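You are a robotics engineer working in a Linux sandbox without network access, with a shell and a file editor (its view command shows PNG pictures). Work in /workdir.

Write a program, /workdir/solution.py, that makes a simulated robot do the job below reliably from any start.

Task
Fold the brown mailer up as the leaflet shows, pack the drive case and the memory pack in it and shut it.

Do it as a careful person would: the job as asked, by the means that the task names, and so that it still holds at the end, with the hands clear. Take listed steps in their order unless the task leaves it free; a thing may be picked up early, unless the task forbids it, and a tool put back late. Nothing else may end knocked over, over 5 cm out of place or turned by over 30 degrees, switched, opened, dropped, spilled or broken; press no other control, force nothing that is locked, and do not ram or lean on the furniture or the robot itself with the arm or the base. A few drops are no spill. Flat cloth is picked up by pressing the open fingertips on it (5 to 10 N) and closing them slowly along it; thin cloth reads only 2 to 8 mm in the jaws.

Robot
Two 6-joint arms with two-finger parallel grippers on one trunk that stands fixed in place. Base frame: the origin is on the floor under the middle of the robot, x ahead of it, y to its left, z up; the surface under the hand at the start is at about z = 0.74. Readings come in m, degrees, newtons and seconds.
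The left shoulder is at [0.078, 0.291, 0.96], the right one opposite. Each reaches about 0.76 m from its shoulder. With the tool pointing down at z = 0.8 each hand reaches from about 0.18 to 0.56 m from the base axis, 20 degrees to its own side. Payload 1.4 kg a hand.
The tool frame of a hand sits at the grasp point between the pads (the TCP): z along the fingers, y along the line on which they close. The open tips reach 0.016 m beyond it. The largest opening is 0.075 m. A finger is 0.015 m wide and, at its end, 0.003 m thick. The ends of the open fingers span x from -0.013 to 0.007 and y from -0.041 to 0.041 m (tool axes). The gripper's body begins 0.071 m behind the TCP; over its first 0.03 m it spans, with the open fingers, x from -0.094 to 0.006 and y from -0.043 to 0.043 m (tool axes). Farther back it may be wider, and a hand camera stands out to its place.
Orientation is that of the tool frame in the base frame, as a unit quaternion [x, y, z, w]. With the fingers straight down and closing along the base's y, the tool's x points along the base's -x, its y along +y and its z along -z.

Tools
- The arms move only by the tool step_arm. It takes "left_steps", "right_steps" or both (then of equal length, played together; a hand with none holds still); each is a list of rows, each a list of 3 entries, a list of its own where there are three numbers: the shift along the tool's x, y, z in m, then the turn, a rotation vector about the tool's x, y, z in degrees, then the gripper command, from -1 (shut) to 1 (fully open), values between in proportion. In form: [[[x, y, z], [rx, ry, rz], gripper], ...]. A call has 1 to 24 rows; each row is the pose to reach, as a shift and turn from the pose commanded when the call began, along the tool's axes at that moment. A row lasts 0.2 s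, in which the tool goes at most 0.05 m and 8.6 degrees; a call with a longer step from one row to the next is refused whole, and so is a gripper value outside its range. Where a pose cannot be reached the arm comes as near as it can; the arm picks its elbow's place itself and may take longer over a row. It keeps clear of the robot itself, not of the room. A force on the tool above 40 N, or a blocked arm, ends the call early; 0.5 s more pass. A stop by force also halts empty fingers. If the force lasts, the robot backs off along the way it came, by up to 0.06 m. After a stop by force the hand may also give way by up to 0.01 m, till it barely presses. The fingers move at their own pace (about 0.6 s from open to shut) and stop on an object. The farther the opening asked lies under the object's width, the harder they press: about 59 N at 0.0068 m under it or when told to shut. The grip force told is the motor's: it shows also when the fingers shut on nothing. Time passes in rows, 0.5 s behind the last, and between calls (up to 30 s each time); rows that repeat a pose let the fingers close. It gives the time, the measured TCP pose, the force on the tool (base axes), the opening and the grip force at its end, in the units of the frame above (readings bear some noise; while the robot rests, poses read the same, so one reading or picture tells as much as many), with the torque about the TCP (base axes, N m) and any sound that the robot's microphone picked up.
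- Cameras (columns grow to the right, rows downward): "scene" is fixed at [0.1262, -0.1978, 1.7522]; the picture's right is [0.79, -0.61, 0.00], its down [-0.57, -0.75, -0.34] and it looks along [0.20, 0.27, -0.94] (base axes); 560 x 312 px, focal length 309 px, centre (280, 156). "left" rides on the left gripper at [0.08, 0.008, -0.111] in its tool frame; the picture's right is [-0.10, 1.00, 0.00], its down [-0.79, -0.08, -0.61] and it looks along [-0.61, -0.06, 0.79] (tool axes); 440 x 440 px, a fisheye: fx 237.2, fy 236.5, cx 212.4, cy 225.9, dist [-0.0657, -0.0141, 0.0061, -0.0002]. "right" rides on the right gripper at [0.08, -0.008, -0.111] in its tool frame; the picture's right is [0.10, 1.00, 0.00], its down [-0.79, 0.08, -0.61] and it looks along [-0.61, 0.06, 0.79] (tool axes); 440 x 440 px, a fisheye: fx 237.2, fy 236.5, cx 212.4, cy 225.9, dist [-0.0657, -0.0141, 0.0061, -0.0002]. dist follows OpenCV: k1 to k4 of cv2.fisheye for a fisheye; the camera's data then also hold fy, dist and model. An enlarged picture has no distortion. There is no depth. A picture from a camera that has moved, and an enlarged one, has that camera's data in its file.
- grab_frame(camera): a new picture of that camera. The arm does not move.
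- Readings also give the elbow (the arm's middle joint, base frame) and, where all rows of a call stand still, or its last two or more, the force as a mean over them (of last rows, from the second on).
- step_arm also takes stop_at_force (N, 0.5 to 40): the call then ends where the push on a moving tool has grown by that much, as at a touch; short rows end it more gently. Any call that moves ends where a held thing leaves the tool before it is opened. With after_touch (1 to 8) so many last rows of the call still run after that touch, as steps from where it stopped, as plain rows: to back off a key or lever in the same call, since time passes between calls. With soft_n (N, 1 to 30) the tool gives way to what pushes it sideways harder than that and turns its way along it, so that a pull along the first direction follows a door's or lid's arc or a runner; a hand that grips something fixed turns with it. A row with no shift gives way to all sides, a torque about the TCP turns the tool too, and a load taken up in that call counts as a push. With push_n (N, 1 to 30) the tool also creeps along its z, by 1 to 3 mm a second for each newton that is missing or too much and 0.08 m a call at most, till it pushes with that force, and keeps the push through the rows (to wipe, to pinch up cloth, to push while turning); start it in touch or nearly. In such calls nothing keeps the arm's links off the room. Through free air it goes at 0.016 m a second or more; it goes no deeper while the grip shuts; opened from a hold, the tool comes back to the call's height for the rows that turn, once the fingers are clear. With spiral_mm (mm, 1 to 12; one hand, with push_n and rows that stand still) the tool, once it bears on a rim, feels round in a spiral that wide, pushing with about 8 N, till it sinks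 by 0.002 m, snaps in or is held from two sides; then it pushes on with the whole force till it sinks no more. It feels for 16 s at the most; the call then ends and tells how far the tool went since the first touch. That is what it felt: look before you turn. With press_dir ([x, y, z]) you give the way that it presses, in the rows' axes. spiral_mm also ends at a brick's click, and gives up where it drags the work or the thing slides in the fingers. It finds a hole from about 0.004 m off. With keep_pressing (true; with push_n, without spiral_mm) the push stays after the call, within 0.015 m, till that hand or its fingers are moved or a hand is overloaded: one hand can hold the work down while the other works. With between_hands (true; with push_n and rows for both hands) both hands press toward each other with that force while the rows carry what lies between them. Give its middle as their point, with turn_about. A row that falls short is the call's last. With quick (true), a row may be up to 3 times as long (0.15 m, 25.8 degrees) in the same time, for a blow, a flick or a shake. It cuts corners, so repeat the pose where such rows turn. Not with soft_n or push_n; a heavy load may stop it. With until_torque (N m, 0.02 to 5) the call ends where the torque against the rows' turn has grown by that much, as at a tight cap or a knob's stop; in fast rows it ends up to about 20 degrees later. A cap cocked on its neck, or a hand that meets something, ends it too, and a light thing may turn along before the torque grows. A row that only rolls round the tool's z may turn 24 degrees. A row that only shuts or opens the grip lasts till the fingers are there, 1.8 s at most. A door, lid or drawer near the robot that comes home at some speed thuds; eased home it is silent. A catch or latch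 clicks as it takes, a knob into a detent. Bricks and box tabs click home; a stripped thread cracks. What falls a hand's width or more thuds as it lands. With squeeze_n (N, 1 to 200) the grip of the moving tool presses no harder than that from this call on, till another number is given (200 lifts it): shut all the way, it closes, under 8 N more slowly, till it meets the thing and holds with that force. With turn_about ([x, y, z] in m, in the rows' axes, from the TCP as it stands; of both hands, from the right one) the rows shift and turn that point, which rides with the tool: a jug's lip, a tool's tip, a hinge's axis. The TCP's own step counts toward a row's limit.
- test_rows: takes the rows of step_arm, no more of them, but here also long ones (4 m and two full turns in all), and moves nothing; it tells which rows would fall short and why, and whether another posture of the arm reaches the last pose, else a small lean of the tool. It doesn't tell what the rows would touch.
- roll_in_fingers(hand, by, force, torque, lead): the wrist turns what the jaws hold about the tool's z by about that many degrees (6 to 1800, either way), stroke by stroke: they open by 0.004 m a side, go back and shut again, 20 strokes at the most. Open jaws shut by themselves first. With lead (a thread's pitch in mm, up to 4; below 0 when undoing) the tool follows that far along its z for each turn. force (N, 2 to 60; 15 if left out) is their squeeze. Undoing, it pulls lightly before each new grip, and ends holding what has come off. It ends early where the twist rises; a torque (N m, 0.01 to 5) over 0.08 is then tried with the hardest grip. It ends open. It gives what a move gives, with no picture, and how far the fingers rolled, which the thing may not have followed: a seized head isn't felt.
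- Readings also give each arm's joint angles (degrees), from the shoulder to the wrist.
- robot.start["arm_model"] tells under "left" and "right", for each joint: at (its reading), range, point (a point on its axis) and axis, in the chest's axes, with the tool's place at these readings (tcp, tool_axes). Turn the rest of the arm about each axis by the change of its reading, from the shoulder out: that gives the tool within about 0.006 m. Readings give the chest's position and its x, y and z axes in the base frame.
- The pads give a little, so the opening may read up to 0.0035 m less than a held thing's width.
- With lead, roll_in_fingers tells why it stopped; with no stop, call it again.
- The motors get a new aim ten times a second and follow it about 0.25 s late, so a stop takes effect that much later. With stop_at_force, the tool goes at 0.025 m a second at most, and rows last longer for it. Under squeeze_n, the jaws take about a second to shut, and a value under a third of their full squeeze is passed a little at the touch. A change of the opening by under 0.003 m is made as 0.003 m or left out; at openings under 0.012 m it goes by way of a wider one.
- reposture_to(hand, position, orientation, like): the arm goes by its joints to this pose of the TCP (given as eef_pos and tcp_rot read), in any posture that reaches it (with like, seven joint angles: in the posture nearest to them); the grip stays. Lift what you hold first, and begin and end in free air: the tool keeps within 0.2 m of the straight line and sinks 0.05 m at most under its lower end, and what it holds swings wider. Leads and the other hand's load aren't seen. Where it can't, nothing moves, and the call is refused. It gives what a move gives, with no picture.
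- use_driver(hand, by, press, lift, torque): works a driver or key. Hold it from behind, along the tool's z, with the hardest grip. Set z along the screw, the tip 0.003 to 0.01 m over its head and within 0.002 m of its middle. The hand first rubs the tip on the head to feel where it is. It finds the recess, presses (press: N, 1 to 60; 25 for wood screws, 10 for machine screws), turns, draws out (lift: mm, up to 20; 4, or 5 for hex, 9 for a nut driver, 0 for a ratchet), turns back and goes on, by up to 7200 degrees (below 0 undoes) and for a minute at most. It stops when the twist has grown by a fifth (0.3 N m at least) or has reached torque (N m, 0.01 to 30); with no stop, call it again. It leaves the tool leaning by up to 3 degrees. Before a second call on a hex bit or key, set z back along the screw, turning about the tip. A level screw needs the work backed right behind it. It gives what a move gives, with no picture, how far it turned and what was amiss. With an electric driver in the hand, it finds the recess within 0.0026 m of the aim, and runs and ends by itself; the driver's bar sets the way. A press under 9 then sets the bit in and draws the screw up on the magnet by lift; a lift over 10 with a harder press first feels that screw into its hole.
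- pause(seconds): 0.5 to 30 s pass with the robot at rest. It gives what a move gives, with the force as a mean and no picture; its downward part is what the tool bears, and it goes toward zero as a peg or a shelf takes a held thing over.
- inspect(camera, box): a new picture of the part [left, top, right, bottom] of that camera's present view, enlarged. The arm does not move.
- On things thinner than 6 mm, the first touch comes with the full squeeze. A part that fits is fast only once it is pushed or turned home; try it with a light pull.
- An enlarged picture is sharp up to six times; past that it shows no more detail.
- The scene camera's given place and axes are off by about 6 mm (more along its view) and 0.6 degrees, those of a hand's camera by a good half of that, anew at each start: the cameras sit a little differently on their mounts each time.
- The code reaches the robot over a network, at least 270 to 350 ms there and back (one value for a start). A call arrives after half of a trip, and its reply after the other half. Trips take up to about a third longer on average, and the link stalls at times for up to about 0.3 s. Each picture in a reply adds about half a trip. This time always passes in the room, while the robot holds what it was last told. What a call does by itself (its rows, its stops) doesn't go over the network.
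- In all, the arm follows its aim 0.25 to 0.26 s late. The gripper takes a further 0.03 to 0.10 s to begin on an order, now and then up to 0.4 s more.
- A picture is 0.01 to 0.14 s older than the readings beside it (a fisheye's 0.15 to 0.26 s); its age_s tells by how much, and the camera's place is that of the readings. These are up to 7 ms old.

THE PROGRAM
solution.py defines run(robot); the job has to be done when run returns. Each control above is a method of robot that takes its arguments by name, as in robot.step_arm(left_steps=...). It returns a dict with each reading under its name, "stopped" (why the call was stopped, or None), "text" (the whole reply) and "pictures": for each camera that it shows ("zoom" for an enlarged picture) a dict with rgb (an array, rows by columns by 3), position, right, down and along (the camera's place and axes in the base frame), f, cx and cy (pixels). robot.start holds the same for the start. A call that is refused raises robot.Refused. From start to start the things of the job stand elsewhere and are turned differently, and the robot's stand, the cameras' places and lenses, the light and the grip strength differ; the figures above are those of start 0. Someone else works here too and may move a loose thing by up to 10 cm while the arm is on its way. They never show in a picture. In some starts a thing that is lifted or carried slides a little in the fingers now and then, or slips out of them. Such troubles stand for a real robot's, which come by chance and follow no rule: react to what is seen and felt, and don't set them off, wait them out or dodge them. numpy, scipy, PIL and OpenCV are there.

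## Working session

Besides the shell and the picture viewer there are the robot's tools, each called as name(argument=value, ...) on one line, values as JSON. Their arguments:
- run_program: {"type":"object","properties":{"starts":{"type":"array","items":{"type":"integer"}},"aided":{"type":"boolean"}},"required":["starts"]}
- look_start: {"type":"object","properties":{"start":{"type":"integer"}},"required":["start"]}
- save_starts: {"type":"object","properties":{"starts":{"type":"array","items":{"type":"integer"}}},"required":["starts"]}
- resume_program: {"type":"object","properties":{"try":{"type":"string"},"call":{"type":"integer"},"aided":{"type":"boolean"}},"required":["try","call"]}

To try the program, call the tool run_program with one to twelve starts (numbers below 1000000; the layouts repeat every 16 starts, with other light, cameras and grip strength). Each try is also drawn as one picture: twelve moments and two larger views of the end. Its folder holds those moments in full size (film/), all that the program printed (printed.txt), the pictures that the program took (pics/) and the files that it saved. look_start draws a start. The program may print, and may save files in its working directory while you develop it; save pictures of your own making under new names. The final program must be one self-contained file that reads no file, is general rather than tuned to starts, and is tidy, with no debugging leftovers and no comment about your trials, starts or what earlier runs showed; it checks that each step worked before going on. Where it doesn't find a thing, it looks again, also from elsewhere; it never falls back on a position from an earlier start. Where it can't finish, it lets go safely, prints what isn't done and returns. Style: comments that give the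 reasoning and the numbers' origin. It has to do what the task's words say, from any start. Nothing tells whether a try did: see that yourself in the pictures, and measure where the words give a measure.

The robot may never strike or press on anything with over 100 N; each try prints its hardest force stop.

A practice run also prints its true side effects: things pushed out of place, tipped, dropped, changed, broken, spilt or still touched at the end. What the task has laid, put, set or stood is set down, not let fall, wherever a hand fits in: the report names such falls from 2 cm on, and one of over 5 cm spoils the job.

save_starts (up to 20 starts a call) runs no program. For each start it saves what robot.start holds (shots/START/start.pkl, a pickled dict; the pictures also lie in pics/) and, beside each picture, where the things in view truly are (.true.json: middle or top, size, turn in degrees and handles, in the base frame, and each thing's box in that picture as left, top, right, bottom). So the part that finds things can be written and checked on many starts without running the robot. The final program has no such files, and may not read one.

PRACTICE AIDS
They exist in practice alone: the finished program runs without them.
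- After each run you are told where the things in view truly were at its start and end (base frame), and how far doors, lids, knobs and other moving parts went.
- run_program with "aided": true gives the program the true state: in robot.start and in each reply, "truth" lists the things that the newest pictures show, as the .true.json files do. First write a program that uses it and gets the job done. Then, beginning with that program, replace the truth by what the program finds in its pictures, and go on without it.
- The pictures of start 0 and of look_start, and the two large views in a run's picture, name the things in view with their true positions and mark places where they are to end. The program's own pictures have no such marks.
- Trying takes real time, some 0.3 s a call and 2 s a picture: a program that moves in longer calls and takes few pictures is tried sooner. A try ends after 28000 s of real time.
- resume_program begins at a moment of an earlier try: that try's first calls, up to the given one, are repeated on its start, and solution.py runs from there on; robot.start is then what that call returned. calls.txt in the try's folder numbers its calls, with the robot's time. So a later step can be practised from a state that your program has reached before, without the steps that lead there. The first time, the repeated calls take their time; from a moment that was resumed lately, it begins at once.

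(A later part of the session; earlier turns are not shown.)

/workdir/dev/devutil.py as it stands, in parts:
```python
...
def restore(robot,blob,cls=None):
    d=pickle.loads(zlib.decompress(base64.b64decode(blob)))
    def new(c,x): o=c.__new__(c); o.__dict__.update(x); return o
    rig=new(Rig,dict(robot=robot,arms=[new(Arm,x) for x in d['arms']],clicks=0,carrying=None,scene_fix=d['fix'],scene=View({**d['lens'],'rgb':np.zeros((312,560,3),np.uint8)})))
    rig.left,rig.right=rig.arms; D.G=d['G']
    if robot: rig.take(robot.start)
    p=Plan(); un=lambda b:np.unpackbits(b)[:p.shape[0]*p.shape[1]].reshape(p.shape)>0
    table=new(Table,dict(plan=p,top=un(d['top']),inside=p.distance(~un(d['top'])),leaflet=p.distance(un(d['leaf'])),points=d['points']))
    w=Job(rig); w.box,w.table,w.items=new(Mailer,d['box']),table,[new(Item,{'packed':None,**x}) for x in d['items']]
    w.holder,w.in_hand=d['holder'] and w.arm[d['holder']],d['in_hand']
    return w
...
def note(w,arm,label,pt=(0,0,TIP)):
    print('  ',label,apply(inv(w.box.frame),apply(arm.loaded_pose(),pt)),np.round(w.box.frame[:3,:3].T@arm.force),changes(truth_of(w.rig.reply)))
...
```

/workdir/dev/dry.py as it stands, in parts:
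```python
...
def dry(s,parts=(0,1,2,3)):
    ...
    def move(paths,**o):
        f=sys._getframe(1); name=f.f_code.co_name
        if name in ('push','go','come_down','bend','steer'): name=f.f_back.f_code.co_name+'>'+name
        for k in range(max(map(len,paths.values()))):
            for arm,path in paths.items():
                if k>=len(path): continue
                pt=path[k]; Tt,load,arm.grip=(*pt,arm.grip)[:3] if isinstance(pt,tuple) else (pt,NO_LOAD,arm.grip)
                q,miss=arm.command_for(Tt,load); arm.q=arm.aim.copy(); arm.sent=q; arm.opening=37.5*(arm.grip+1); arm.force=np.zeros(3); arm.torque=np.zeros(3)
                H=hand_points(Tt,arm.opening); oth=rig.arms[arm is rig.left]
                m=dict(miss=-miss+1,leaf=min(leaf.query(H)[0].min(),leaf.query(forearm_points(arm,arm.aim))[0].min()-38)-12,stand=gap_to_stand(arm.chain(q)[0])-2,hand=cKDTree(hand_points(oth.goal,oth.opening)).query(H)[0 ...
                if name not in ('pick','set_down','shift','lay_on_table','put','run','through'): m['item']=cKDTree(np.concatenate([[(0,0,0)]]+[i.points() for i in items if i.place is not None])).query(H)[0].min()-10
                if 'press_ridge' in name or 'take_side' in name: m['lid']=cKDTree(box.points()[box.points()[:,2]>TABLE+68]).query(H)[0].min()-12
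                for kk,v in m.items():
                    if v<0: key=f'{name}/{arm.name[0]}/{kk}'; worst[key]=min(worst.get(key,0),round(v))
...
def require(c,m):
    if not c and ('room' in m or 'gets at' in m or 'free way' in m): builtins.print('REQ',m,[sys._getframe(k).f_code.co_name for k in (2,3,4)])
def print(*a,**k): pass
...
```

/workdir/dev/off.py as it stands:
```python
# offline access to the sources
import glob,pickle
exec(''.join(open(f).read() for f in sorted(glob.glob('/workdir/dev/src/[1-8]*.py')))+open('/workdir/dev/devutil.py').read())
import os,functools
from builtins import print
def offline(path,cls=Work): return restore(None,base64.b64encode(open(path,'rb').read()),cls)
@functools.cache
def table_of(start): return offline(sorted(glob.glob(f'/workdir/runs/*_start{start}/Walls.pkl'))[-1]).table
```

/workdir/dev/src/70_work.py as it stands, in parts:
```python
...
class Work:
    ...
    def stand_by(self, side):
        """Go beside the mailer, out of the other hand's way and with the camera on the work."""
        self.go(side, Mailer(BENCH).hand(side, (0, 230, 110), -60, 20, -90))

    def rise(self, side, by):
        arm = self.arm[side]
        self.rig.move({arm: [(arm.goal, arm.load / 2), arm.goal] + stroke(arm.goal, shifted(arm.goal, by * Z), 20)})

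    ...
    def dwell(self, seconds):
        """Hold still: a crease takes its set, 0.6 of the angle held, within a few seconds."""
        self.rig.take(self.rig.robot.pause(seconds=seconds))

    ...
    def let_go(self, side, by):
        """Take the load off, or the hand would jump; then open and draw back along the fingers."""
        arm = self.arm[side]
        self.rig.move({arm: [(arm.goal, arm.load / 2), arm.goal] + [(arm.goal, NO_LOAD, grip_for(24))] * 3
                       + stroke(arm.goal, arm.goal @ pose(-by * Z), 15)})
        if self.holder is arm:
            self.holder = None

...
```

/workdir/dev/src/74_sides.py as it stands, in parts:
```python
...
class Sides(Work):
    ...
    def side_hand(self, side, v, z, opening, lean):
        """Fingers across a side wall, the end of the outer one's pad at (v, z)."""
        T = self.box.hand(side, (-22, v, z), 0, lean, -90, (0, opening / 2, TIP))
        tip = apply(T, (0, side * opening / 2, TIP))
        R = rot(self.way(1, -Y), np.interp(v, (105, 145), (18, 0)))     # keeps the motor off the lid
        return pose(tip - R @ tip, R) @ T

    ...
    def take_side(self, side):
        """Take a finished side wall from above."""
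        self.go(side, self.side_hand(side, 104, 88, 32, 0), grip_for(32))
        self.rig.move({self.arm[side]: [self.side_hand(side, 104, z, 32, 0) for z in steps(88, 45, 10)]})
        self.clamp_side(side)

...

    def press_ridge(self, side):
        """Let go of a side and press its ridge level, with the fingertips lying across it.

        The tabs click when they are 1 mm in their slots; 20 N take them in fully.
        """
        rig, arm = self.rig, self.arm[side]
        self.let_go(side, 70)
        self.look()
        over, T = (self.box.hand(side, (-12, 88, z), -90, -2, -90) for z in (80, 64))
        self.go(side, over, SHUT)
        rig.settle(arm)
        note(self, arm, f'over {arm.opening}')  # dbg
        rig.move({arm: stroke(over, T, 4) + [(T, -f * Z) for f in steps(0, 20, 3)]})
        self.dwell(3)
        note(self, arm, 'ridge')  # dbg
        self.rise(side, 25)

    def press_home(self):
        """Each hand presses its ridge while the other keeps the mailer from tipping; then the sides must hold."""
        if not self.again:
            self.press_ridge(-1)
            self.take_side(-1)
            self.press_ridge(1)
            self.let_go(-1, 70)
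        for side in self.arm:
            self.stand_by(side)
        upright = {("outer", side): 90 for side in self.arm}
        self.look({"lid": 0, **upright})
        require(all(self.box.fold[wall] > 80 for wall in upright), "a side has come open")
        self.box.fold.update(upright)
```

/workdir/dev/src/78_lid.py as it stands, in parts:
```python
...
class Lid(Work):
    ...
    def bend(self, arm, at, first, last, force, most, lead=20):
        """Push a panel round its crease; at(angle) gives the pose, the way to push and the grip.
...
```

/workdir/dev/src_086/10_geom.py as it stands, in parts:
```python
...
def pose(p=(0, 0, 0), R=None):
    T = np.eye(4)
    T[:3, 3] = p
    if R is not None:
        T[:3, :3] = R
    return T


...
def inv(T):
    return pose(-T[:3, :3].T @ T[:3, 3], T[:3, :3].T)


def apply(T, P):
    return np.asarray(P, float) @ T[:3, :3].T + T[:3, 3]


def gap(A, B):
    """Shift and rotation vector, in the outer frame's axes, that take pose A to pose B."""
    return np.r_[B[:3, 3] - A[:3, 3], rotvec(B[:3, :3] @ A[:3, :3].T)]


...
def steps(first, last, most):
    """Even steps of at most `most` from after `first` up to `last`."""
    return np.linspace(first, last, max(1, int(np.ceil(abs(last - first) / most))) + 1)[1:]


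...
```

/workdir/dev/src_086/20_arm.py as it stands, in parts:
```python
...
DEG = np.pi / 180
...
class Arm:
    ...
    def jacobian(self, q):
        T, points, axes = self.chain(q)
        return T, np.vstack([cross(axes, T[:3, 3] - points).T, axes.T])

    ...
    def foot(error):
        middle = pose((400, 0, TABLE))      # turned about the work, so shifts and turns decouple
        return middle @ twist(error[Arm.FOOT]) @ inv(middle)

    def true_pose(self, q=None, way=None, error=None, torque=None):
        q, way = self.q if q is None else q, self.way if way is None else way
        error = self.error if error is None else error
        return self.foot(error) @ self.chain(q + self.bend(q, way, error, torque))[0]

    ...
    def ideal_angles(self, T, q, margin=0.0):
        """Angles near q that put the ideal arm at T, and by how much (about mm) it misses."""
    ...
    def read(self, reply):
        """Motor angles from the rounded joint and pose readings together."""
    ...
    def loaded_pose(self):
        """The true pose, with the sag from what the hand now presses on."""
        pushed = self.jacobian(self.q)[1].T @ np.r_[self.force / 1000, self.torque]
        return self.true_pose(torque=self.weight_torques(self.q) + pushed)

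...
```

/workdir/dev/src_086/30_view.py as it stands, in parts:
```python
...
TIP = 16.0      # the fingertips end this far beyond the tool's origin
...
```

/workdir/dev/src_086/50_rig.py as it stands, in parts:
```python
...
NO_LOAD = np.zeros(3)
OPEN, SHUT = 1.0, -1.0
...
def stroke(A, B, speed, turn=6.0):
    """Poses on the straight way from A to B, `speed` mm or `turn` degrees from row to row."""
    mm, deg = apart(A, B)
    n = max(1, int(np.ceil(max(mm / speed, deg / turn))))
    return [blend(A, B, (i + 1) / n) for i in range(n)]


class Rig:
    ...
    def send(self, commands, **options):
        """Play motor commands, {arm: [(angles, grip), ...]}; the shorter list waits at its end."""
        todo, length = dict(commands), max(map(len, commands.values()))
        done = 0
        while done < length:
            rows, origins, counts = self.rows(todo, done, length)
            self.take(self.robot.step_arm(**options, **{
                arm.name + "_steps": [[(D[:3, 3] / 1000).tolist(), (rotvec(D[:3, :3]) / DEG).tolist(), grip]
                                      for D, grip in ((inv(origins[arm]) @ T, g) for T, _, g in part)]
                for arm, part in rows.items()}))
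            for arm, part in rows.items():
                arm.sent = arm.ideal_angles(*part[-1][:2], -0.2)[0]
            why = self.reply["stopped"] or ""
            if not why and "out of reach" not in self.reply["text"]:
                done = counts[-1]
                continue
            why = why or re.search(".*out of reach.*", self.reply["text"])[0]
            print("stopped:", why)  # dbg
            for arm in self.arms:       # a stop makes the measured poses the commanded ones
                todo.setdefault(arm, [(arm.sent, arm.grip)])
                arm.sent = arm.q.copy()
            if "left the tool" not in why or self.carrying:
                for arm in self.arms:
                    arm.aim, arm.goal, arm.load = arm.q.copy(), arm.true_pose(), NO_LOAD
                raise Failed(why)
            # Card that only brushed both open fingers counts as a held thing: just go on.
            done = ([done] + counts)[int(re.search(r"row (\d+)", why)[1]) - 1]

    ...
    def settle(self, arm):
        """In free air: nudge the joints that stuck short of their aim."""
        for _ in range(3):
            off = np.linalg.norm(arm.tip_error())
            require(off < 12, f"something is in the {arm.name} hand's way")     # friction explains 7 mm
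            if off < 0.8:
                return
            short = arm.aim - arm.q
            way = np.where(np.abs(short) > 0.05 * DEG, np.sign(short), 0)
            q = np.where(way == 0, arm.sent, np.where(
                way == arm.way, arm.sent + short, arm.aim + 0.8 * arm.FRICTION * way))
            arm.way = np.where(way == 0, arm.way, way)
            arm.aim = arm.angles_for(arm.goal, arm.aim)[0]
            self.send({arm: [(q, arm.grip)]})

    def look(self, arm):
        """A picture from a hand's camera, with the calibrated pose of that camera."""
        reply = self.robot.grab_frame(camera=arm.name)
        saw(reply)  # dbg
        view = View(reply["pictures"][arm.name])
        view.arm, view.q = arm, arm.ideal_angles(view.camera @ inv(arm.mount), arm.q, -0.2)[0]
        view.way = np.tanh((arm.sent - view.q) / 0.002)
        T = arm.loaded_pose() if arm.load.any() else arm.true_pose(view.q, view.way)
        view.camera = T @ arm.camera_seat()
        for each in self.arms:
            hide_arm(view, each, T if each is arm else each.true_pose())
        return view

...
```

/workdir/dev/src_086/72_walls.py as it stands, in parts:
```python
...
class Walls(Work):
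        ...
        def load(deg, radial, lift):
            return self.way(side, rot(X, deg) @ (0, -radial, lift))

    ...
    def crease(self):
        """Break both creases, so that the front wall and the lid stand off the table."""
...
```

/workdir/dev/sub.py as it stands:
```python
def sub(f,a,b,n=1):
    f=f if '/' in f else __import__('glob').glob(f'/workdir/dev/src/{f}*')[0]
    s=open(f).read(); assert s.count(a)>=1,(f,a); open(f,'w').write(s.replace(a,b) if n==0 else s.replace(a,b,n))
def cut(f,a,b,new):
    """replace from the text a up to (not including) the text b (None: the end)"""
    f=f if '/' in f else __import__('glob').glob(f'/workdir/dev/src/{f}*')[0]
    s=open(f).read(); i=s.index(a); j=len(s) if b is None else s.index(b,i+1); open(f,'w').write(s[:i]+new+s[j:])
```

```bash
cd /workdir; for s in 103 110 114 127; do echo "=== $s"; awk '/--- press_home/{f=1} f{print}' runs/089_start$s/out.txt | cut -c1-190 | head -32; done
```

```text
=== 103
--- press_home t=577 call 287
L26 Job.press_ridge+7 [422.3   3.5   0.5] err [-0.2 -0.4  0.2]  q 0.83 | 
   over 0.0 [-13.4 -90.1  79.3] [-3. -3. -1.] 
stopped: stopped in row 11 (right hand): the arm was blocked; the commanded pose is now the measured one
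Trouble in pressing the sides home: stopped in row 11 (right hand): the arm was blocked; the commanded pose is now the measured one.
  TROUBLE at ['press_home', 'press_ridge', 'move'] call 294
L27 Job.press_home+10 [423.4   3.2   0.3] err [0.1 0.2 0.2] lid:-1 outerL:89(-1) outerR:89(-1) q 0.92 | 
--- pack_memory t=611 call 305
over memory pack [ 316.8 -309.5   70.5] 0.75 [0.8 0.  1.1]
Trouble in packing the memory pack: something is in the right hand's way.
  TROUBLE at ['pack_memory', 'put', 'pick', 'settle'] call 308
L28 Job.lies_inside+4 [423.8   3.9   0.4] err [0.5 0.9 0.3]  q 0.89 | lid=-2
  in box memory pack [-107.8 -312.3 -110.7] 0.748 0
  in box drive case [-119.5  289.9  -10.7] 0.748 0
inside [-40.6 -54.1 -92.8] 0.04 [ 67.5 259.   18.2]
search memory pack [ 316.  -308.3   70.5] 0.85
over memory pack [ 316.9 -309.8   70.5] 0.75 [ 0.9 -0.3  1.1]
Trouble in packing the memory pack: something is in the right hand's way.
  TROUBLE at ['pack_memory', 'put', 'pick', 'settle'] call 324
L29 Job.lies_inside+4 [423.9   2.6   0.3] err [ 0.7 -0.4  0.2]  q 0.84 | 
  in box memory pack [-107.8 -312.3 -110.7] 0.748 0
  in box drive case [-119.5  289.9  -10.7] 0.748 0
inside [-56.9  -6.4  90.8] 0.01 [ 51.  305.4  21.7]
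search memory pack [ 316.  -308.3   70.5] 0.85
over memory pack [ 316.9 -309.8   70.5] 0.75 [ 0.9 -0.3  1.1]
Trouble in packing the memory pack: something is in the right hand's way.
  TROUBLE at ['pack_memory', 'put', 'pick', 'settle'] call 340
L30 Job.lies_inside+4 [423.9   3.7   0.3] err [0.6 0.8 0.2]  q 0.88 | 
  in box memory pack [-107.8 -312.3 -110.7] 0.748 0
  in box drive case [-119.5  289.9  -10.7] 0.748 0
inside [-40.8 -63.3 -90.7] 0.05 [ 67.4 249.7  20.2]
search memory pack [ 316.  -308.3   70.5] 0.85
=== 110
--- press_home t=562 call 279
L26 Job.press_ridge+7 [423.4   6.6   0.8] err [ 0.8 -0.5 -0.2]  q 0.84 | innerR=99
   over 0.0 [-13.9 -88.8  79.1] [-2. -1. -1.] 
stopped: right hand out of reach, approached as far as the arm can: row 6 (row 6: the arm would meet the other arm; short by 0.003 m and 0.0 degrees)
Trouble in pressing the sides home: right hand out of reach, approached as far as the arm can: row 6 (row 6: the arm would meet the other arm; short by 0.003 m and 0.0 degrees).
  TROUBLE at ['press_home', 'press_ridge', 'move'] call 285
stopped: left hand out of reach, approached as far as the arm can: row 1 (row 1: the arm would meet the other arm; short by 0.016 m and 0.0 degrees)
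stopped: left hand out of reach, approached as far as the arm can: row 1 (row 1: the arm would meet the other arm; short by 0.017 m and 1.0 degrees)
stopped: right hand out of reach, approached as far as the arm can: row 1 (row 1: the arm would meet the other arm; short by 0.008 m and 1.0 degrees)
L27 Job.press_home+10 [401.6  57.7  -8.1] err [-0.6 -1.2 -0.2] lid:0(+1) outerL:89(-1) outerR:94 q 0.9 | back=89 lid=-0 topL=81 innerL=98
--- pack_memory t=593 call 297
over memory pack [ 348.6 -380.8    9.3] 0.71 [-1.5  0.  -0.7]
Trouble in packing the memory pack: something is in the right hand's way.
  TROUBLE at ['pack_memory', 'put', 'pick', 'settle'] call 300
stopped: right hand out of reach, approached as far as the arm can: row 3 (row 3: the arm would meet the robot's body; short by 0.005 m and 0.0 degrees)
L28 Job.lies_inside+4 [401.5  58.6  -8.3] err [-0.6 -0.1 -0.3]  q 0.81 | 
  in box memory pack [   9.5 -442.6   18. ] 0.748 0
  in box drive case [-113.7  290.4   52. ] 0.748 0
inside [-24.6 -68.6  28.2] 0.07 [ 17.2 375.1   9.9]
search memory pack [ 349.2 -383.     8.5] 0.65
over memory pack [ 348.5 -380.8    9.5] 0.71 [-1.6  0.1 -0.5]
   memory pack 42.9 [  10.9 -443.6    3.5] [-1.  1.  5.] 
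L29 Job.put+14 [402.2  58.8  -8.2] err [ 0.1  0.  -0.2]  q 0.91 | 
Trouble in packing the memory pack: something is in the right hand's way.
  TROUBLE at ['pack_memory', 'put', 'settle'] call 329
   down [   4.3 -445.3    3.5] [-3. -1. 10.] 
L30 Job.lies_inside+4 [401.9  58.   -8.3] err [-0.2 -0.8 -0.4]  q 0.86 | 
  in box memory pack [   4.8 -445.3   17. ] 0.748 0
  in box drive case [-113.7  290.4   52. ] 0.748 0
inside [-36.4  29.1  93.5] 0.02 [ 25.  475.   76.2]
search memory pack [ 343.3 -383.9    7.5] 0.67
over memory pack [ 343.5 -383.2    8.5] 0.71 [-1.6 -0.3 -0.5]
=== 114
--- press_home t=648 call 310
L29 Job.press_ridge+7 [422.4   4.5   0.6] err [ 1.1 -1.1  0. ]  q 0.87 | topR=80 innerR=99
stopped: right hand out of reach, approached as far as the arm can: row 23 (row 23: the arm would meet the other arm; short by 0.007 m and 0.0 degrees)
Trouble in pressing the sides home: right hand out of reach, approached as far as the arm can: row 23 (row 23: the arm would meet the other arm; short by 0.007 m and 0.0 degrees).
  TROUBLE at ['press_home', 'press_ridge', 'go', 'move'] call 315
stopped: stopped in row 5 (left hand): the force on the tool passed its limit at 40 N (the readings are from after the stop); the commanded pose is now the measured one
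stopped: right hand out of reach, approached as far as the arm can: row 5 (row 5: the arm would meet the other arm; short by 0.004 m and 0.0 degrees)
stopped: right hand out of reach, approached as far as the arm can: row 1 (row 1: the arm would meet the other arm; short by 0.017 m and 1.0 degrees)
L30 Job.press_home+10 [409.6  26.2  -4.1] err [0.2 0.2 0.1] lid:0 outerL:89(-1) outerR:89(-1) q 0.91 | innerL=99
--- pack_memory t=677 call 327
over memory pack [ 509.4 -368.9    8.5] 0.75 [-1.7  0.1 -0.1]
   memory pack 42.9 [ 129.5 -385.1    3.5] [0. 1. 1.] lid=-0
L31 Job.put+14 [409.2  26.6  -4.1] err [-0.   0.4  0.1]  q 0.92 | 
   over [  3.4 -28.4  30.3] [-0. -1. -1.] 
   down [  1.9 -27.    7.6] [-0. -0.  1.] 
L32 Job.lies_inside+4 [409.1  23.1  -4.1] err [-0.1  0.1 -0.5]  q 0.87 | 
  in box memory pack [  0.7 -49.7 179.3] 0.751 0
  in box drive case [ 89.2 323.9 173.3] 0.748 0
inside [  1.4 -48.5  -0.4] 0.88 [ 0.4  0.7 -0.1]
--- pack_drive t=752 call 366
over drive case [519.1 340.5 -10.5] 0.76 [ 0.2 -0.6 -0.1]
   drive case 37.699999999999996 [ 87.2 322.7   4.8] [-0. -0.  0.] 
L33 Job.put+14 [409.   23.4  -3.8] err [-0.1  0.4 -0.2]  q 0.83 | 
   over [10.7 31.5 28.1] [-1.  1. -1.] 
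   low [13.3 29.4 17.6] [-0. -0.  2.] 
Trouble in packing the drive case: the drive case does not go down beside the pack.
  TROUBLE at ['pack_drive'] call 394
   down [ 88.9 318.2   4.5] [ 0. -0.  1.] 
L34 Job.lies_inside+4 [410.5  37.9  -4.8] err [ 0.2 -0.  -0.3]  q 0.85 | 
  in box memory pack [  1.4 -49.1 178.9] 0.751 0
  in box drive case [ 86.2 308.5 173.9] 0.748 0
inside [  2.3 -56.2   0.3] 0.33 [-110.8 -354.4    5.9]
=== 127
--- press_home t=537 call 270
L28 Job.press_ridge+7 [423.6   5.    0.3] err [-0.8  0.1  0.2]  q 0.82 | 
stopped: right hand out of reach, approached as far as the arm can: row 14 (row 14: the arm would meet the other arm; short by 0.004 m and 9.0 degrees)
Trouble in pressing the sides home: right hand out of reach, approached as far as the arm can: row 14 (row 14: the arm would meet the other arm; short by 0.004 m and 9.0 degrees).
  TROUBLE at ['press_home', 'press_ridge', 'go', 'move'] call 275
stopped: left hand out of reach, approached as far as the arm can: row 1 (row 1: the arm would meet the other arm; short by 0.015 m and 0.0 degrees)
stopped: left hand out of reach, approached as far as the arm can: row 1 (row 1: the arm would meet the other arm; short by 0.017 m and 1.0 degrees)
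stopped: right hand out of reach, approached as far as the arm can: row 1 (row 1: the arm would meet the other arm; short by 0.003 m and 1.0 degrees)
stopped: left hand out of reach, approached as far as the arm can: row 2 (row 2: the arm would meet the other arm; short by 0.004 m and 0.0 degrees)
L29 Job.press_home+10 [408.6  15.7   1.7] err [-0.4 -0.8  0.1] lid:-1 outerL:89(-1) outerR:89(-1) q 0.88 | innerL=97
--- pack_memory t=562 call 287
over memory pack [ 294.  -357.4  -47.2] 0.78 [ 1.8  0.7 -0.1]
   memory pack 43.0 [-126.6 -365.8    3.5] [0. 1. 3.] back=89 lid=-1
L30 Job.put+14 [408.2  17.5   1.6] err [-0.7  1.1  0. ]  q 0.89 | 
   over [  4.2 -27.6  30.9] [0. 1. 1.] 
   down [  1.4 -25.9   8.7] [1. 1. 2.] 
L31 Job.lies_inside+4 [407.5  13.    1.5] err [-1.4 -1.  -0.1]  q 0.88 | 
  in box memory pack [   5.3  -49.8 -179.7] 0.751 0
  in box drive case [ -85.4  302.  -174.7] 0.748 0
inside [  5.7 -48.7   0.5] 0.79 [-1.1 -0.3  0.1]
--- pack_drive t=632 call 327
over drive case [310.3 312.6   8.5] 0.83 [-4.7 -1.3  1.6]
   drive case 37.8 [-86.  297.4   2.5] [-1. -0.  0.] 
L32 Job.put+14 [407.8  14.3   1.8] err [-1.1  0.3  0.2]  q 0.84 | 
   over [ 9.7 30.1 27. ] [-2.  1. -0.] 
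   low [11.3 26.5 18.6] [-0. -1.  0.] 
Trouble in packing the drive case: the drive case does not go down beside the pack.
  TROUBLE at ['pack_drive'] call 355
   down [-83.7 294.5   7. ] [ 1. -1.  9.] 
L33 Job.lies_inside+4 [407.8  14.4   1.7] err [-0.9  0.3 -0. ]  q 0.86 | 
  in box memory pack [   5.4  -49.4 -179.7] 0.751 0
  in box drive case [ -85.6  297.4 -173.7] 0.748 0
```

```bash
cd /workdir && awk '/--- fold_earsR/{f=1} f{print}' runs/089_start112/out.txt | cut -c1-190 | head -8;  awk '/--- pack_drive/{f=1} /--- fold_flap/{f=0} f{print}' runs/089_start117/out.txt | cut -c1-190; awk '/--- pack_drive/{f=1} /--- fold_flap/{f=0} f{print}' runs/089_start113/out.txt | cut -c1-190; cat dev/src/20_arm.py
```

```text
--- fold_earsR t=436 call 208
L18 Job.secure+14 [418.7  -1.7   0. ] err [-0.6 -0.8  0.3] front:92(+1) back:88(+1) q 0.9 | back=88
L19 Job.review+2 [419.   -1.7   0. ] err [-0.1 -0.8  0.4] back:89(+1) beR:-10 feR:-9(+0) q 0.88 | 
      way right 13 -inf [ -70 -150  220]
Trouble in folding the right ears in: the right hand has no free way.
  TROUBLE at ['fold_ears', 'fold_ear', 'reach', 'free_way'] call 217
L20 Job.review+2 [418.4  -1.4  -0.1] err [-0.7 -0.5  0.4] outerR:1(+1) q 0.9 | 
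   deep [-28.3  99.4  11.9] [-0.  0.  1.] 
--- pack_drive t=678 call 340
over drive case [487.5 364.1 -11. ] 0.78 [-2.3  2.4  0.2]
   drive case 37.5 [111.4 368.2   2.8] [ 0.  0. -0.] 
stopped: stopped in row 16 (left hand): the held thing left the tool; the commanded pose is now the measured one
Trouble in packing the drive case: stopped in row 16 (left hand): the held thing left the tool; the commanded pose is now the measured one.
  TROUBLE at ['pack_drive', 'put', 'through', 'move'] call 351
L30 Job.lies_inside+4 [418.5 -14.6   6.7] err [0.2 0.3 0.3]  q 0.82 | 
  in box memory pack [  0.7 -49.6  -0.6] 0.751 0
  in box drive case [ 20.9 194.7 111.4] 0.748 180
inside [  3.9 -55.5   4.9] 0.5 [  11.6 -250.2   73.8]
search drive case [415.3 181.1 -63. ] 0.63
Trouble in packing the drive case: no hand gets at the drive case.
  TROUBLE at ['pack_drive', 'put', 'pick'] call 364
L31 Job.lies_inside+4 [418.1 -16.3   6.5] err [-0.1 -1.4  0.1]  q 0.85 | 
  in box memory pack [  0.7 -49.6  -0.6] 0.751 0
  in box drive case [ 20.9 194.7 111.4] 0.748 180
inside [  2.6 -49.7  -0. ] 0.42 [   9.1 -246.3   68.7]
search drive case [413.7 173.9 -61.8] 0.62
Trouble in packing the drive case: no hand gets at the drive case.
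  TROUBLE at ['pack_drive', 'put', 'pick'] call 377
L32 Job.lies_inside+4 [417.5 -14.7   6.6] err [-0.7  0.2  0.2]  q 0.8 | 
  in box memory pack [  0.7 -49.6  -0.6] 0.751 0
  in box drive case [ 20.9 194.7 111.4] 0.748 180
inside [  2.1 -56.1   0.2] 0.5 [   8.8 -251.1   69. ]
--- pack_drive t=661 call 324
over drive case [525.9 339.7 -10. ] 0.75 [ 1.3 -0.3 -0.8]
   drive case 37.400000000000006 [111.8 319.5   5.3] [ 1. -0. -1.] 
L29 Job.put+14 [408.1  19.2  -0.4] err [-1.1 -1.3 -0.1]  q 0.84 | 
   over [ 6.5 33.3 26.7] [-2.  1. -0.] 
   low [ 8.5 31.9 16.6] [ 1. -0. -0.] 
Trouble in packing the drive case: the drive case does not go down beside the pack.
  TROUBLE at ['pack_drive'] call 350
   down [113.9 318.2   6.5] [0. 1. 3.] 
L30 Job.lies_inside+4 [408.   28.7  -0.7] err [-0.9  0.2 -0. ]  q 0.74 | 
  in box memory pack [  3.5 -50.7   0.4] 0.751 0
  in box drive case [111.5 309.1  -9.6] 0.748 0
inside [  2.8 -62.5   0.2] 0.47 [-113.7 -368.8    9.8]
search drive case [611.8 403.2  75.3] 0.28
search drive case [499.2 342.1 -12.1] 0.29
search drive case [518.3 328.1  69. ] 0.47
search drive case [524.9 330.4  -8. ] 0.67
over drive case [526.  333.6 -10. ] 0.72 [ 2.2 -1.4  0.2]
   drive case 37.8 [113.  305.1   0.1] [ 1. -0. -0.] 
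L31 Job.put+14 [407.7  27.4  -0.7] err [-1.2 -1.3 -0.1]  q 0.83 | 
   over [ 9.8 31.6 28.3] [-3.  3. -0.] 
   low [ 8.8 31.1 16. ] [ 0. -1.  0.] 
   down [ 5.6 22.3 10.7] [-1.  0. -1.] 
L32 Job.lies_inside+4 [405.2  27.9   0.1] err [-1.8 -1.3  0.1]  q 0.78 | 
  in box memory pack [  2.8 -57.   -1.2] 0.751 0
  in box drive case [  5.7  18.1 -91.2] 0.751 0
inside [  6.5  16.  -92.1] 0.71 [-1.1 -3.4 -0.8]
# ------------------------------------------------------------------ the arms

DEG = np.pi / 180
JOINTS = [0, 1, 3, 4, 5, 6]      # the third of the seven listed joints does not exist


class Arm:
    """One arm: the kinematics that its readings follow, and where it truly is.

    The readings come from the motors. The true hand differs from them by what `error` holds:
    the place of the arm's foot (6), the joints' zeros (6), the camera's seat on the hand (6),
    the joints' sag per N m of weight (6) and their play (6). It is fitted anew at each start.
    """
    FOOT, ZERO, SEAT, SAG, PLAY = (slice(6 * i, 6 * i + 6) for i in range(5))
    # Usual values and spreads of the errors; the seat's are those given for the hand cameras.
    USUAL = np.r_[0, 0, 0, 0, -.7 * DEG, np.zeros(13), np.array([0, .06, .05, .4, .4, 0]) * DEG,
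                  np.array([.16, .05, .01, .11, .09, .08]) * DEG]
    SPREAD = np.r_[[12] * 3, np.array([.2, .5, .2, .8, .8, .8, 2.5, 2.5, 2.5]) * DEG,
                   [3.5] * 3, [.3 * DEG] * 3, np.array([.001, .02, .03, .1, .15, .001]) * DEG,
                   [.025 * DEG] * 6]
    # A moving joint trails its command by its friction over its stiffness.
    FRICTION = np.array([.24, .76, .56, .40, .44, .44]) * DEG
    STIFFNESS = np.array([80, 80, 80, 10, 10, 10])                   # N m / rad

    def __init__(self, name, start):
        self.name, self.side = name, 1 if name == "left" else -1
        model, chest = start["arm_model"][name], np.array(start["chest position"])
        self.home = np.radians(model["at"])[JOINTS]
        self.low, self.high = np.radians(model["range"])[JOINTS].T
        self.points = (np.array(model["point"])[JOINTS] + chest) * 1000
        self.axes = unit(np.array(model["axis"])[JOINTS])
        self.tool = pose((model["tcp"] + chest) * 1000,
                         Rotation.from_matrix(np.array(model["tool_axes"]).T).as_matrix())
        self.mount = inv(self.tool) @ stated_pose(start["pictures"][name])
        self.error = self.USUAL.copy()
        self.q = self.home.copy()           # motor angles as last read
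        self.aim = self.home.copy()         # motor angles wanted at the end of the last move
        self.sent = self.home.copy()        # motor angles commanded to get there
        self.way = np.zeros(6)              # the way each joint last went
        self.goal = self.tool.copy()        # true pose wanted at the end of the last move
        self.load = np.zeros(3)             # force (N) with which the hand is meant to press
        self.grip, self.opening = 1.0, start[name + "_opening"] * 1000

    def chain(self, q):
        """Tool pose, joint points and joint axes of the ideal arm."""
        R, t, points, axes = np.eye(3), np.zeros(3), np.empty((6, 3)), np.empty((6, 3))
        for i in range(6):
            points[i], axes[i] = R @ self.points[i] + t, R @ self.axes[i]
            R = R @ spin(self.axes[i] * (q[i] - self.home[i]))
            t = points[i] - R @ self.points[i]
        return pose(t, R) @ self.tool, points, axes

    def jacobian(self, q):
        T, points, axes = self.chain(q)
        return T, np.vstack([cross(axes, T[:3, 3] - points).T, axes.T])

    def weight_torques(self, q):
        """N m on each joint from point masses (kg) for upper arm, forearm, wrist and hand."""
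        T, points, axes = self.chain(q)
        masses = (((points[1] + points[2]) / 2, 1.2, 2), ((points[2] + points[3]) / 2, 0.9, 3),
                  (points[4], 0.45, 4), (apply(T, (-40, 0, -110)), 0.9, 6))
        torque = np.zeros(6)
        for at, kg, n in masses:
            torque[:n] -= 9.81e-3 * kg * cross(axes[:n], at - points[:n])[:, 2]
        return torque

    def bend(self, q, way, error, torque=None):
        """How far the links are from the motors' angles."""
        torque = self.weight_torques(q) if torque is None else torque
        # Play is taken up behind the motion in the big joints, by the hand's weight in the wrist.
        slack = np.r_[-way[:3], np.tanh(torque[3:] / 0.05)]
        return error[self.ZERO] + error[self.SAG] * torque + error[self.PLAY] * slack

    @staticmethod
    def foot(error):
        middle = pose((400, 0, TABLE))      # turned about the work, so shifts and turns decouple
        return middle @ twist(error[Arm.FOOT]) @ inv(middle)

    def true_pose(self, q=None, way=None, error=None, torque=None):
        q, way = self.q if q is None else q, self.way if way is None else way
        error = self.error if error is None else error
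        return self.foot(error) @ self.chain(q + self.bend(q, way, error, torque))[0]

    def camera_seat(self, error=None):
        return self.mount @ twist((self.error if error is None else error)[self.SEAT])

    def ideal_angles(self, T, q, margin=0.0):
        """Angles near q that put the ideal arm at T, and by how much (about mm) it misses."""
        weight = np.array([1, 1, 1, 200, 200, 200])
        for _ in range(40):
            now, J = self.jacobian(q)
            miss, J = gap(now, T) * weight, J * weight[:, None]
            step = np.linalg.solve(J.T @ J + 20 * np.eye(6), J.T @ miss)
            new = np.clip(q + step * min(1, 0.35 / (np.abs(step).max() + 1e-12)),
                          self.low + margin, self.high - margin)
            done, q = np.abs(new - q).max() < 2e-5, new
            if done:
                break
        return q, np.linalg.norm(miss)

    def angles_for(self, T, q, way=None):
        """Motor angles near q that truly put the hand at T, and the miss."""
        way = self.way if way is None else way
        ideal = inv(self.foot(self.error)) @ T
        links, miss = self.ideal_angles(ideal, q, -0.2)
        if miss > 1:        # from a stretched posture the search may not get away
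            links, miss = min((links, miss), self.ideal_angles(ideal, self.home, -0.2), key=lambda found: found[1])
        q = links - self.bend(links, way, self.error)
        inside = np.clip(q, self.low + DEG, self.high - DEG)
        return inside, miss + 200 * np.abs(inside - q).max()

    def read(self, reply):
        """Motor angles from the rounded joint and pose readings together."""
        q = np.radians(reply[self.name + "_joint angles"])[JOINTS]
        T = pose(np.array(reply[self.name + "_eef_pos"]) * 1000,
                 Rotation.from_quat(reply[self.name + "_tcp_rot"]).as_matrix())
        now, J = self.jacobian(q)
        weight = 1 / np.array([.15, .15, .15, 6e-4, 6e-4, 6e-4])
        J = J * weight[:, None]
        self.q = q + np.linalg.solve(J.T @ J + np.eye(6) / (.03 * DEG) ** 2,
                                     J.T @ (gap(now, T) * weight))
        self.opening = reply[self.name + "_opening"] * 1000
        self.force = np.array(reply[self.name + "_ft_force"])
        self.torque = np.array(reply[self.name + "_ft_torque"])

    def command_for(self, T, load):
        """Motor command that brings the hand to T next, pressing with `load` (N) at the tips.

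        Each joint is led by its friction in the way it has to go, so that it does not trail.
        """
        q, miss = self.angles_for(T, self.aim)
        turn = q - self.aim
        way = np.where(np.abs(turn) > 0.04 * DEG, np.sign(turn), self.way)
        q = q + self.error[self.PLAY] * np.r_[(way - self.way)[:3], 0, 0, 0]
        self.aim, self.way, self.goal, self.load = q, way, T, np.asarray(load, float)
        return q + 0.85 * self.FRICTION * way + self.give(q, self.load), miss

    def loaded_pose(self):
        """The true pose, with the sag from what the hand now presses on."""
        pushed = self.jacobian(self.q)[1].T @ np.r_[self.force / 1000, self.torque]
        return self.true_pose(torque=self.weight_torques(self.q) + pushed)

    def tip(self):
        return apply(self.true_pose(), (0, 0, TIP))

    def tip_error(self):
        return self.tip() - apply(self.goal, (0, 0, TIP))

    def give(self, q, load):
        """Turn of the soft joints under a force (N) at the fingertips, and a torque (N m) if given."""
        T, points, axes = self.chain(q)
        levers = np.c_[cross(axes, apply(T, (0, 0, TIP)) - points) / 1000, axes]
        return levers[:, :len(load)] @ load / self.STIFFNESS
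```

```bash
cd /workdir && show(){ awk -v a=$2 -v b=$3 '/^#/{n=substr($1,2)+0} n>=a&&n<=b' runs/$1/log.txt | grep -E "^#|$4_joint|$4_eef|$4_ft_force|stopped|reach" | cut -c1-170; }; show 089_start103 304 308 right; show 089_start110 298 300 right;  show 089_start110 327 329 right; python3 - <<'E'
import pickle
s=pickle.load(open('shots/0/start.pkl','rb'))
print(s['arm_model']['right']['range'])
E
```

```text
#304 grab_frame ['look', 'look', 'press_home', 'succeeds', 'do', 'run'] [('camera', 'left')]
#305 grab_frame ['look', 'look', 'press_home', 'succeeds', 'do', 'run'] [('camera', 'right')]
#306 step_arm ['send', 'move', 'go', 'pick', 'put', 'pack_memory'] [('squeeze_n', 200), ('right_steps', 7)]
right_eef_pos: [0.3187, -0.3196, 0.8189]
right_ft_force: [1.6, -0.6, -0.9]
right_joint angles: [-14.6, 7.7, 0.0, 136.3, 32.6, 59.8, -81.2]
#307 grab_frame ['look', 'pick', 'put', 'pack_memory', 'succeeds', 'do'] [('camera', 'right')]
#308 step_arm ['send', 'move', 'pick', 'put', 'pack_memory', 'succeeds'] [('right_steps', 7)]
right_eef_pos: [0.3117, -0.3249, 0.7626]
right_ft_force: [0.0, 0.6, 0.8]
right_joint angles: [-16.1, 18.2, 0.0, 141.3, 18.3, 59.9, -83.4]
#298 step_arm ['send', 'move', 'go', 'pick', 'put', 'pack_memory'] [('squeeze_n', 200), ('right_steps', 9)]
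right_eef_pos: [0.324, -0.3899, 0.808]
right_ft_force: [1.4, 0.0, -1.1]
right_joint angles: [-22.6, 4.0, 0.0, 145.2, 6.9, 76.0, -30.0]
#299 grab_frame ['look', 'pick', 'put', 'pack_memory', 'succeeds', 'do'] [('camera', 'right')]
#300 step_arm ['send', 'move', 'pick', 'put', 'pack_memory', 'succeeds'] [('right_steps', 7)]
right_eef_pos: [0.3217, -0.3904, 0.7595]
right_ft_force: [-3.6, -1.5, 16.1]
right_joint angles: [-23.1, 15.3, 0.0, 148.8, -7.8, 75.8, -29.6]
#327 grab_frame ['look', 'look', 'put', 'pack_memory', 'succeeds', 'do'] [('camera', 'right')]
#328 step_arm ['send', 'move', 'through', 'put', 'pack_memory', 'succeeds'] [('right_steps', 5)]
right_eef_pos: [0.3877, 0.0448, 0.8299]
right_ft_force: [-0.4, 0.2, 0.8]
right_joint angles: [50.3, 40.3, 0.0, 85.4, 36.6, 113.3, 56.2]
#329 step_arm ['send', 'settle', 'put', 'pack_memory', 'succeeds', 'do'] [('right_steps', 1)]
right_eef_pos: [0.3879, 0.0407, 0.8215]
right_ft_force: [-2.0, -2.0, -1.1]
right_joint angles: [50.0, 41.4, 0.0, 85.4, 36.6, 113.3, 55.8]
[[-148.0, 173.0], [-88.0, 118.0], [0.0, 0.0], [2.0, 175.0], [-88.0, 88.0], [2.0, 178.0], [-118.0, 118.0]]
```

```bash
cd /workdir && cat dev/src/46_fit.py | sed -n 60,125p; grep -n "def park" -A12 dev/src/*.py; grep -n "angles_for\|miss" dev/src/*.py | grep -v "^dev/src/20" | cut -c1-170; grep -n "def gap" -A5 dev/src/10_geom.py
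```

```text
    def targets(self, view, evidence, uv, reach):
        """Pieces of the outline for which the picture shows an edge: face, index, normal, place."""
        mask, ahead = self.mask(view, uv), uv[:, RING_NEXT]
        middle, along = (uv + ahead) / 2, (ahead - uv)[0]
        normal = unit(along[:, ::-1] * (1, -1) + 1e-9)
        index = np.tile(np.arange(len(normal)), 2)
        normal = np.r_[normal, -normal]
        face = (middle[:, index] * normal).sum(2).argmax(0)
        at = middle[face, index]
        free = np.all([view.sample(mask, at + d * normal) == 0 for d in (2.5, 5)], 0)
        free &= (view.sample(evidence, at + 4 * normal) != 0) & (np.linalg.norm(along, axis=1)[index] > 1.5)
        face, index, normal, at = face[free], index[free], normal[free], at[free]
        offsets = np.arange(-reach - 3, reach + 3.01, 0.5)
        line = at[:, None] + offsets[None, :, None] * normal[:, None]
        card, other = (view.sample(np.float32(m & view.open), line) for m in (view.card, ~view.card & (view.light > 90)))
        shift, found = strongest_step(view.sample(view.brown, line), (card[:, :-12] > 0.6) & (other[:, 12:] > 0.6),
                                      offsets, 0.1)
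        return face[found], index[found], normal[found], ((at * normal).sum(1) + shift)[found], len(found)

    def refine(self, x):
        """Draw the outline onto the edges. Each picture may shift a little, as its camera may be off.

        Returns x, and how many pieces of the outline the edges bear out and do not bear out.
        """
        size, count = len(x), 2 * len(self.views)
        spread = np.r_[15, 15, 8, [15] * (size - 3), [0.5] * count]
        x = mean = np.r_[x, np.zeros(count)]

        def shifted_corners(x):
            return [uv + d for uv, d in zip(self.corners(x[:size]), x[size:].reshape(-1, 2))]

        def residual(x):
            return np.concatenate([((uv[face, i] + uv[face, RING_NEXT[i]]) / 2 * normal).sum(1) - target
                                   for uv, (face, i, normal, target, _) in zip(shifted_corners(x), seen)])

        for reach in (9, 5, 3):
            seen = [self.targets(*each, reach) for each in zip(self.views, self.evidence, shifted_corners(x))]
            x, info, r = solve_robust(residual, x, np.full(len(x), 0.05), (mean, spread), max(1, reach / 4), 3)
        self.seen, self.shifts = seen, x[size:]  # dbg
        self.sigma = np.sqrt(np.diag(np.linalg.inv(info + np.diag(spread ** -2.0))))  # dbg
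        hits = (np.abs(r) < 2).sum()
        return x[:size], hits, sum(part[-1] for part in seen) - hits


def fit_mailer(box, views, folds, table):
    """Set the mailer's place and the named folds from pictures."""
    outline = Outline(box, views, folds, table)
    x, hits, misses = first = outline.refine(outline.search(outline.prior))
    fits, odd = [first], np.abs(x - outline.prior) > 12
    if odd[3:].any():       # the search tends to hide a panel that does not stand against the mat
        fits += [outline.refine(np.r_[x[:3], np.where(odd, outline.prior, x)[3:]])]
    if hits < 1.5 * (misses + 20):      # of a right outline, 70 to 95 % is borne out
        fits += [outline.refine(outline.prior), outline.refine(outline.search_widely())]
    x, hits, misses = max(fits, key=lambda fit: fit[1] - fit[2] / 4)
    box.quality = (round(hits / (hits + misses + 20), 2), outline.sigma)  # dbg
    require(hits > 0.4 * (misses + 20), "the mailer was not recognised")
    box.place = x[:3]
    box.fold.update(zip(folds, x[3:]))


dev/src/60_calib.py:9:def park(rig, *arms):
dev/src/60_calib.py-10-    fly(rig, {arm: hand((280, 430 * arm.side, 960), 0) for arm in arms})
dev/src/60_calib.py-11-
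dev/src/60_calib.py-12-
dev/src/60_calib.py-13-def look_down(rig, arm):
dev/src/60_calib.py-14-    """A hand's picture of the middle of the table, from high above."""
dev/src/60_calib.py-15-    fly(rig, {arm: hand((340, 60 * arm.side, 940), -30 * arm.side)})
dev/src/60_calib.py-16-    return rig.look(arm)
dev/src/60_calib.py-17-
dev/src/60_calib.py-18-
dev/src/60_calib.py-19-def spot_blank(rig):
dev/src/60_calib.py-20-    """The flat blank's rough place. If the scene camera does not show it well, the hands look."""
dev/src/60_calib.py-21-    park(rig, *rig.arms)
dev/src/46_fit.py:108:    x, hits, misses = first = outline.refine(outline.search(outline.prior))
dev/src/46_fit.py:112:    if hits < 1.5 * (misses + 20):      # of a right outline, 70 to 95 % is borne out
dev/src/46_fit.py:114:    x, hits, misses = max(fits, key=lambda fit: fit[1] - fit[2] / 4)
dev/src/46_fit.py:115:    box.quality = (round(hits / (hits + misses + 20), 2), outline.sigma)  # dbg
dev/src/46_fit.py:116:    require(hits > 0.4 * (misses + 20), "the mailer was not recognised")
dev/src/50_rig.py:103:                q, miss = arm.command_for(T, load)
dev/src/50_rig.py:104:                if miss > 5:
dev/src/50_rig.py:123:            arm.aim = arm.angles_for(arm.goal, arm.aim)[0]
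dev/src/55_free.py:71:    ends = gaps(arm.goal, arm.aim), gaps(T, arm.angles_for(T, arm.aim)[0])
dev/src/55_free.py:83:        worst = -np.inf if any(miss > 2 for *_, miss in way) else np.inf
dev/src/55_free.py:102:    Returns (pose, angles, miss) for each row, and the angles at B.
dev/src/55_free.py:104:    goal = arm.angles_for(B, q)[0]
dev/src/55_free.py:115:        rows.append((at(f), *arm.angles_for(at(f), q + (goal - q) * f)))
dev/src/60_calib.py:56:            poses = [T for T in poses if arm.angles_for(T, arm.aim)[1] < 1 and gap_to_stand(T) > 15]
dev/src/70_work.py:92:        require(0.8 < self.arm[side].opening < 5, f"the fingers missed {what}")
dev/src/77_pack.py:35:                if to_tall > 6 and all(gap_to_stand(P) > 4 and arm.angles_for(P, arm.home)[1] < 1 for P in lifts):
dev/src/78_lid.py:49:        """Go through lists of (pose, force, grip); between them, add the force that was missing."""
79:def gap(A, B):
80-    """Shift and rotation vector, in the outer frame's axes, that take pose A to pose B."""
81-    return np.r_[B[:3, 3] - A[:3, 3], rotvec(B[:3, :3] @ A[:3, :3].T)]
82-
83-
84-def blend(A, B, f):
```

```bash
cd /workdir && export OMP_NUM_THREADS=1; grep -n "ideal_angles" dev/src/*.py dev/*.py | grep -v "dev/e\|dev/p\|dev/cal\|dev/a\|lib0" | cut -c1-150; python3 - <<'E'
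exec(open('dev/sub.py').read())
cut('20','    def ideal_angles','    def read','''    def ideal_angles(self, T, q):
        """Angles near q, up to 0.3 rad past the stops, that put the ideal arm at T, and the miss (about mm)."""
        weight = np.array([1, 1, 1, 200, 200, 200])
        for _ in range(40):
            now, J = self.jacobian(q)
            miss, J = gap(now, T) * weight, J * weight[:, None]
            step = np.linalg.solve(J.T @ J + 20 * np.eye(6), J.T @ miss)
            new = np.clip(q + step * min(1, 0.35 / (np.abs(step).max() + 1e-12)), self.low - 0.3, self.high + 0.3)
            done, q = np.abs(new - q).max() < 2e-5, new
            if done:
                break
        return q, np.linalg.norm(miss)

    def angles_for(self, T, q):
        """Motor angles near q that truly put the hand at T, and the miss."""
        ideal = inv(self.foot(self.error)) @ T
        links, miss = self.ideal_angles(ideal, q)
        if miss > 1:        # from a stretched posture the search may not get away
            links, miss = min((links, miss), self.ideal_angles(ideal, self.home), key=lambda found: found[1])
        q = links - self.bend(links, self.way, self.error)
        if miss > 5 or np.all((q > self.low + DEG) & (q < self.high - DEG)):
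            return q, miss
        return self.within_stops(T, q)

    def within_stops(self, T, q):
        """With a joint at its stop, the fingertips keep their place and the hand's attitude gives.

        A miss of 5 then stands for 8 degrees.
        """
        low, high, tip = self.low + DEG, self.high - DEG, pose(TIP * Z)
        weight, q = np.array([1, 1, 1, 35, 35, 35]), np.clip(q, low, high)
        for _ in range(5):
            miss = gap(self.true_pose(q) @ tip, T @ tip) * weight
            J = self.jacobian(q)[1] * weight[:, None] * ((q > low) & (q < high))
            q = np.clip(q + np.linalg.solve(J.T @ J + 20 * np.eye(6), J.T @ miss), low, high)
        return q, np.linalg.norm(miss)

''')
sub('20','''        self.grip, self.opening = 1.0''','''        self.adrift = False                 # after a stop, `sent` is known only roughly
        self.grip, self.opening = 1.0''')
sub('50',"[:2], -0.2)[0]","[:2])[0]")
sub('50',"arm.q, -0.2)[0]","arm.q)[0]")
sub('50','''                    arm.aim, arm.goal, arm.load = arm.q.copy(), arm.true_pose(), NO_LOAD
''','''                    arm.aim, arm.goal, arm.load, arm.adrift = arm.q.copy(), arm.true_pose(), NO_LOAD, True
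''')
sub('50','''            require(off < 12, f"something''','''            arm.adrift |= off > 12
            require(off < 12, f"something''')
sub('50','''    def look(self, arm):''','''    def find_command(self, arm):
        """In free air: rows count from the commanded pose, which no reading gives.

        It lies midway between where the joints come to rest from one side and from the other.
        """
        centre, rests = arm.sent, []
        for way in (-1, 1):
            arm.way = way * np.array([1, 1, -1, 1, 1, 1])
            self.send({arm: [(q, arm.grip) for q in (centre - k * DEG * arm.way for k in (2.5, 2.5, 1.5, 0.7, 0))]})
            rests.append(arm.q)
        print('adrift', arm.name, (np.mean(rests, 0) - arm.sent) / DEG, (rests[0] - rests[1]) / DEG / 2)  # dbg
        arm.sent, arm.aim, arm.goal, arm.adrift = np.mean(rests, 0), arm.q.copy(), arm.true_pose(), False

    def look(self, arm):''')
sub('55',"miss > 2 for","miss > 4.5 for")
sub('70','''-60, 20, -90))

    def rise''','''-60, 20, -90))
        if self.arm[side].adrift:
            self.rig.find_command(self.arm[side])

    def rise''')
sub('77',"arm.home)[1] < 1 for P","arm.home)[1] < 0.3 for P")
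cut('74','    def press_ridge','    def press_home','''    def press_ridge(self, side):
        """Let go of a side and press its ridge level, on the inner edge, 2 mm in from where the jaws had it.

        The tabs click when they are 1 mm in their slots; some 20 N take them in fully.
        """
        rig, arm = self.rig, self.arm[side]
        middle = side * apply(inv(self.box.frame) @ arm.loaded_pose(), TIP * Z)[1]
        over, T = (self.side_hand(side, middle - 2, z, 0, 0) for z in (76, 66))
        self.let_go(side, 75)
        rig.move({arm: [(arm.goal, NO_LOAD, SHUT)] * 3 + stroke(arm.goal, over, 6)})
        rig.settle(arm)
        note(self, arm, f'over {middle:.1f}')  # dbg
        rig.move({arm: stroke(over, T, 4) + [(T, -f * Z) for f in steps(0, 22, 3)]})
        self.dwell(3)
        note(self, arm, 'ridge')  # dbg
        self.rise(side, 25)

''')
sub('74','''            self.take_side(-1)
            self.press_ridge(1)''','''            self.take_side(-1)
            self.press_ridge(1)''')
sub('/workdir/dev/devutil.py',"arms=[new(Arm,x) for x","arms=[new(Arm,{'adrift':False,**x}) for x")
sub('/workdir/dev/dry.py',"m=dict(miss=-miss+1,","mg=np.minimum(arm.aim-arm.low,arm.high-arm.aim)/DEG; m=dict(**{f'J{mg.argmin()+1}':mg.min()-float(os.environ.get('MARGIN',0))},miss=-miss+1,")
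E
python3 - <<'E'
exec(open('dev/off.py').read())
for k in (0,1):
  E=np.array([offline(f).rig.arms[k].error[6:12]/DEG for f in sorted(glob.glob('runs/08[59]*/crease.pkl'))])
  print(E.mean(0),E.std(0),E.min(0),E.max(0))
print(offline('runs/089_start112/crease.pkl').rig.right.error[6:12]/DEG)
E
MARGIN=8 python3 dev/dry.py 0 15 8; CAL=runs/089_start112/crease.pkl python3 dev/dry.py 0
```

```text
dev/src/20_arm.py:87:    def ideal_angles(self, T, q, margin=0.0):
dev/src/20_arm.py:105:        links, miss = self.ideal_angles(ideal, q, -0.2)
dev/src/20_arm.py:107:            links, miss = min((links, miss), self.ideal_angles(ideal, self.home, -0.2), key=lambda found: found[1])
dev/src/50_rig.py:52:                arm.sent = arm.ideal_angles(*part[-1][:2], -0.2)[0]
dev/src/50_rig.py:131:        view.arm, view.q = arm, arm.ideal_angles(view.camera @ inv(arm.mount), arm.q, -0.2)[0]
[ 0.   0.3  0.1  0.2 -0.1 -0.7] [0.4 0.2 0.2 2.  1.6 2.1] [-0.8 -0.3 -0.3 -2.9 -3.6 -3.4] [0.7 0.8 0.7 3.4 3.2 3.4]
[ 0.1 -0.1  0.2  0.3  0.3  1.1] [0.5 0.3 0.3 1.8 1.9 2.7] [-1.1 -0.6 -0.3 -3.1 -3.3 -3.6] [0.8 0.5 0.9 4.4 3.8 5.4]
[ 0.7  0.2  0.4 -3.1  3.8  2.7]
0 375 mem->[ 320. -284.  250.] {'fold_wing/r/J4': -7, 'fold_wing/r/miss': 0}
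15 335 {'get_under_lid/r/J4': 0, 'fold_wing/r/J4': -7, 'fold_wing/r/miss': 0}
8 430 dri->[548. 340. -10.] {'fold_ear/r/J4': 0, 'fold_wing/r/J4': -7, 'fold_wing/r/miss': 0}
0 375 mem->[ 320. -284.  250.] {'fold_wing/r/miss': -1}
```

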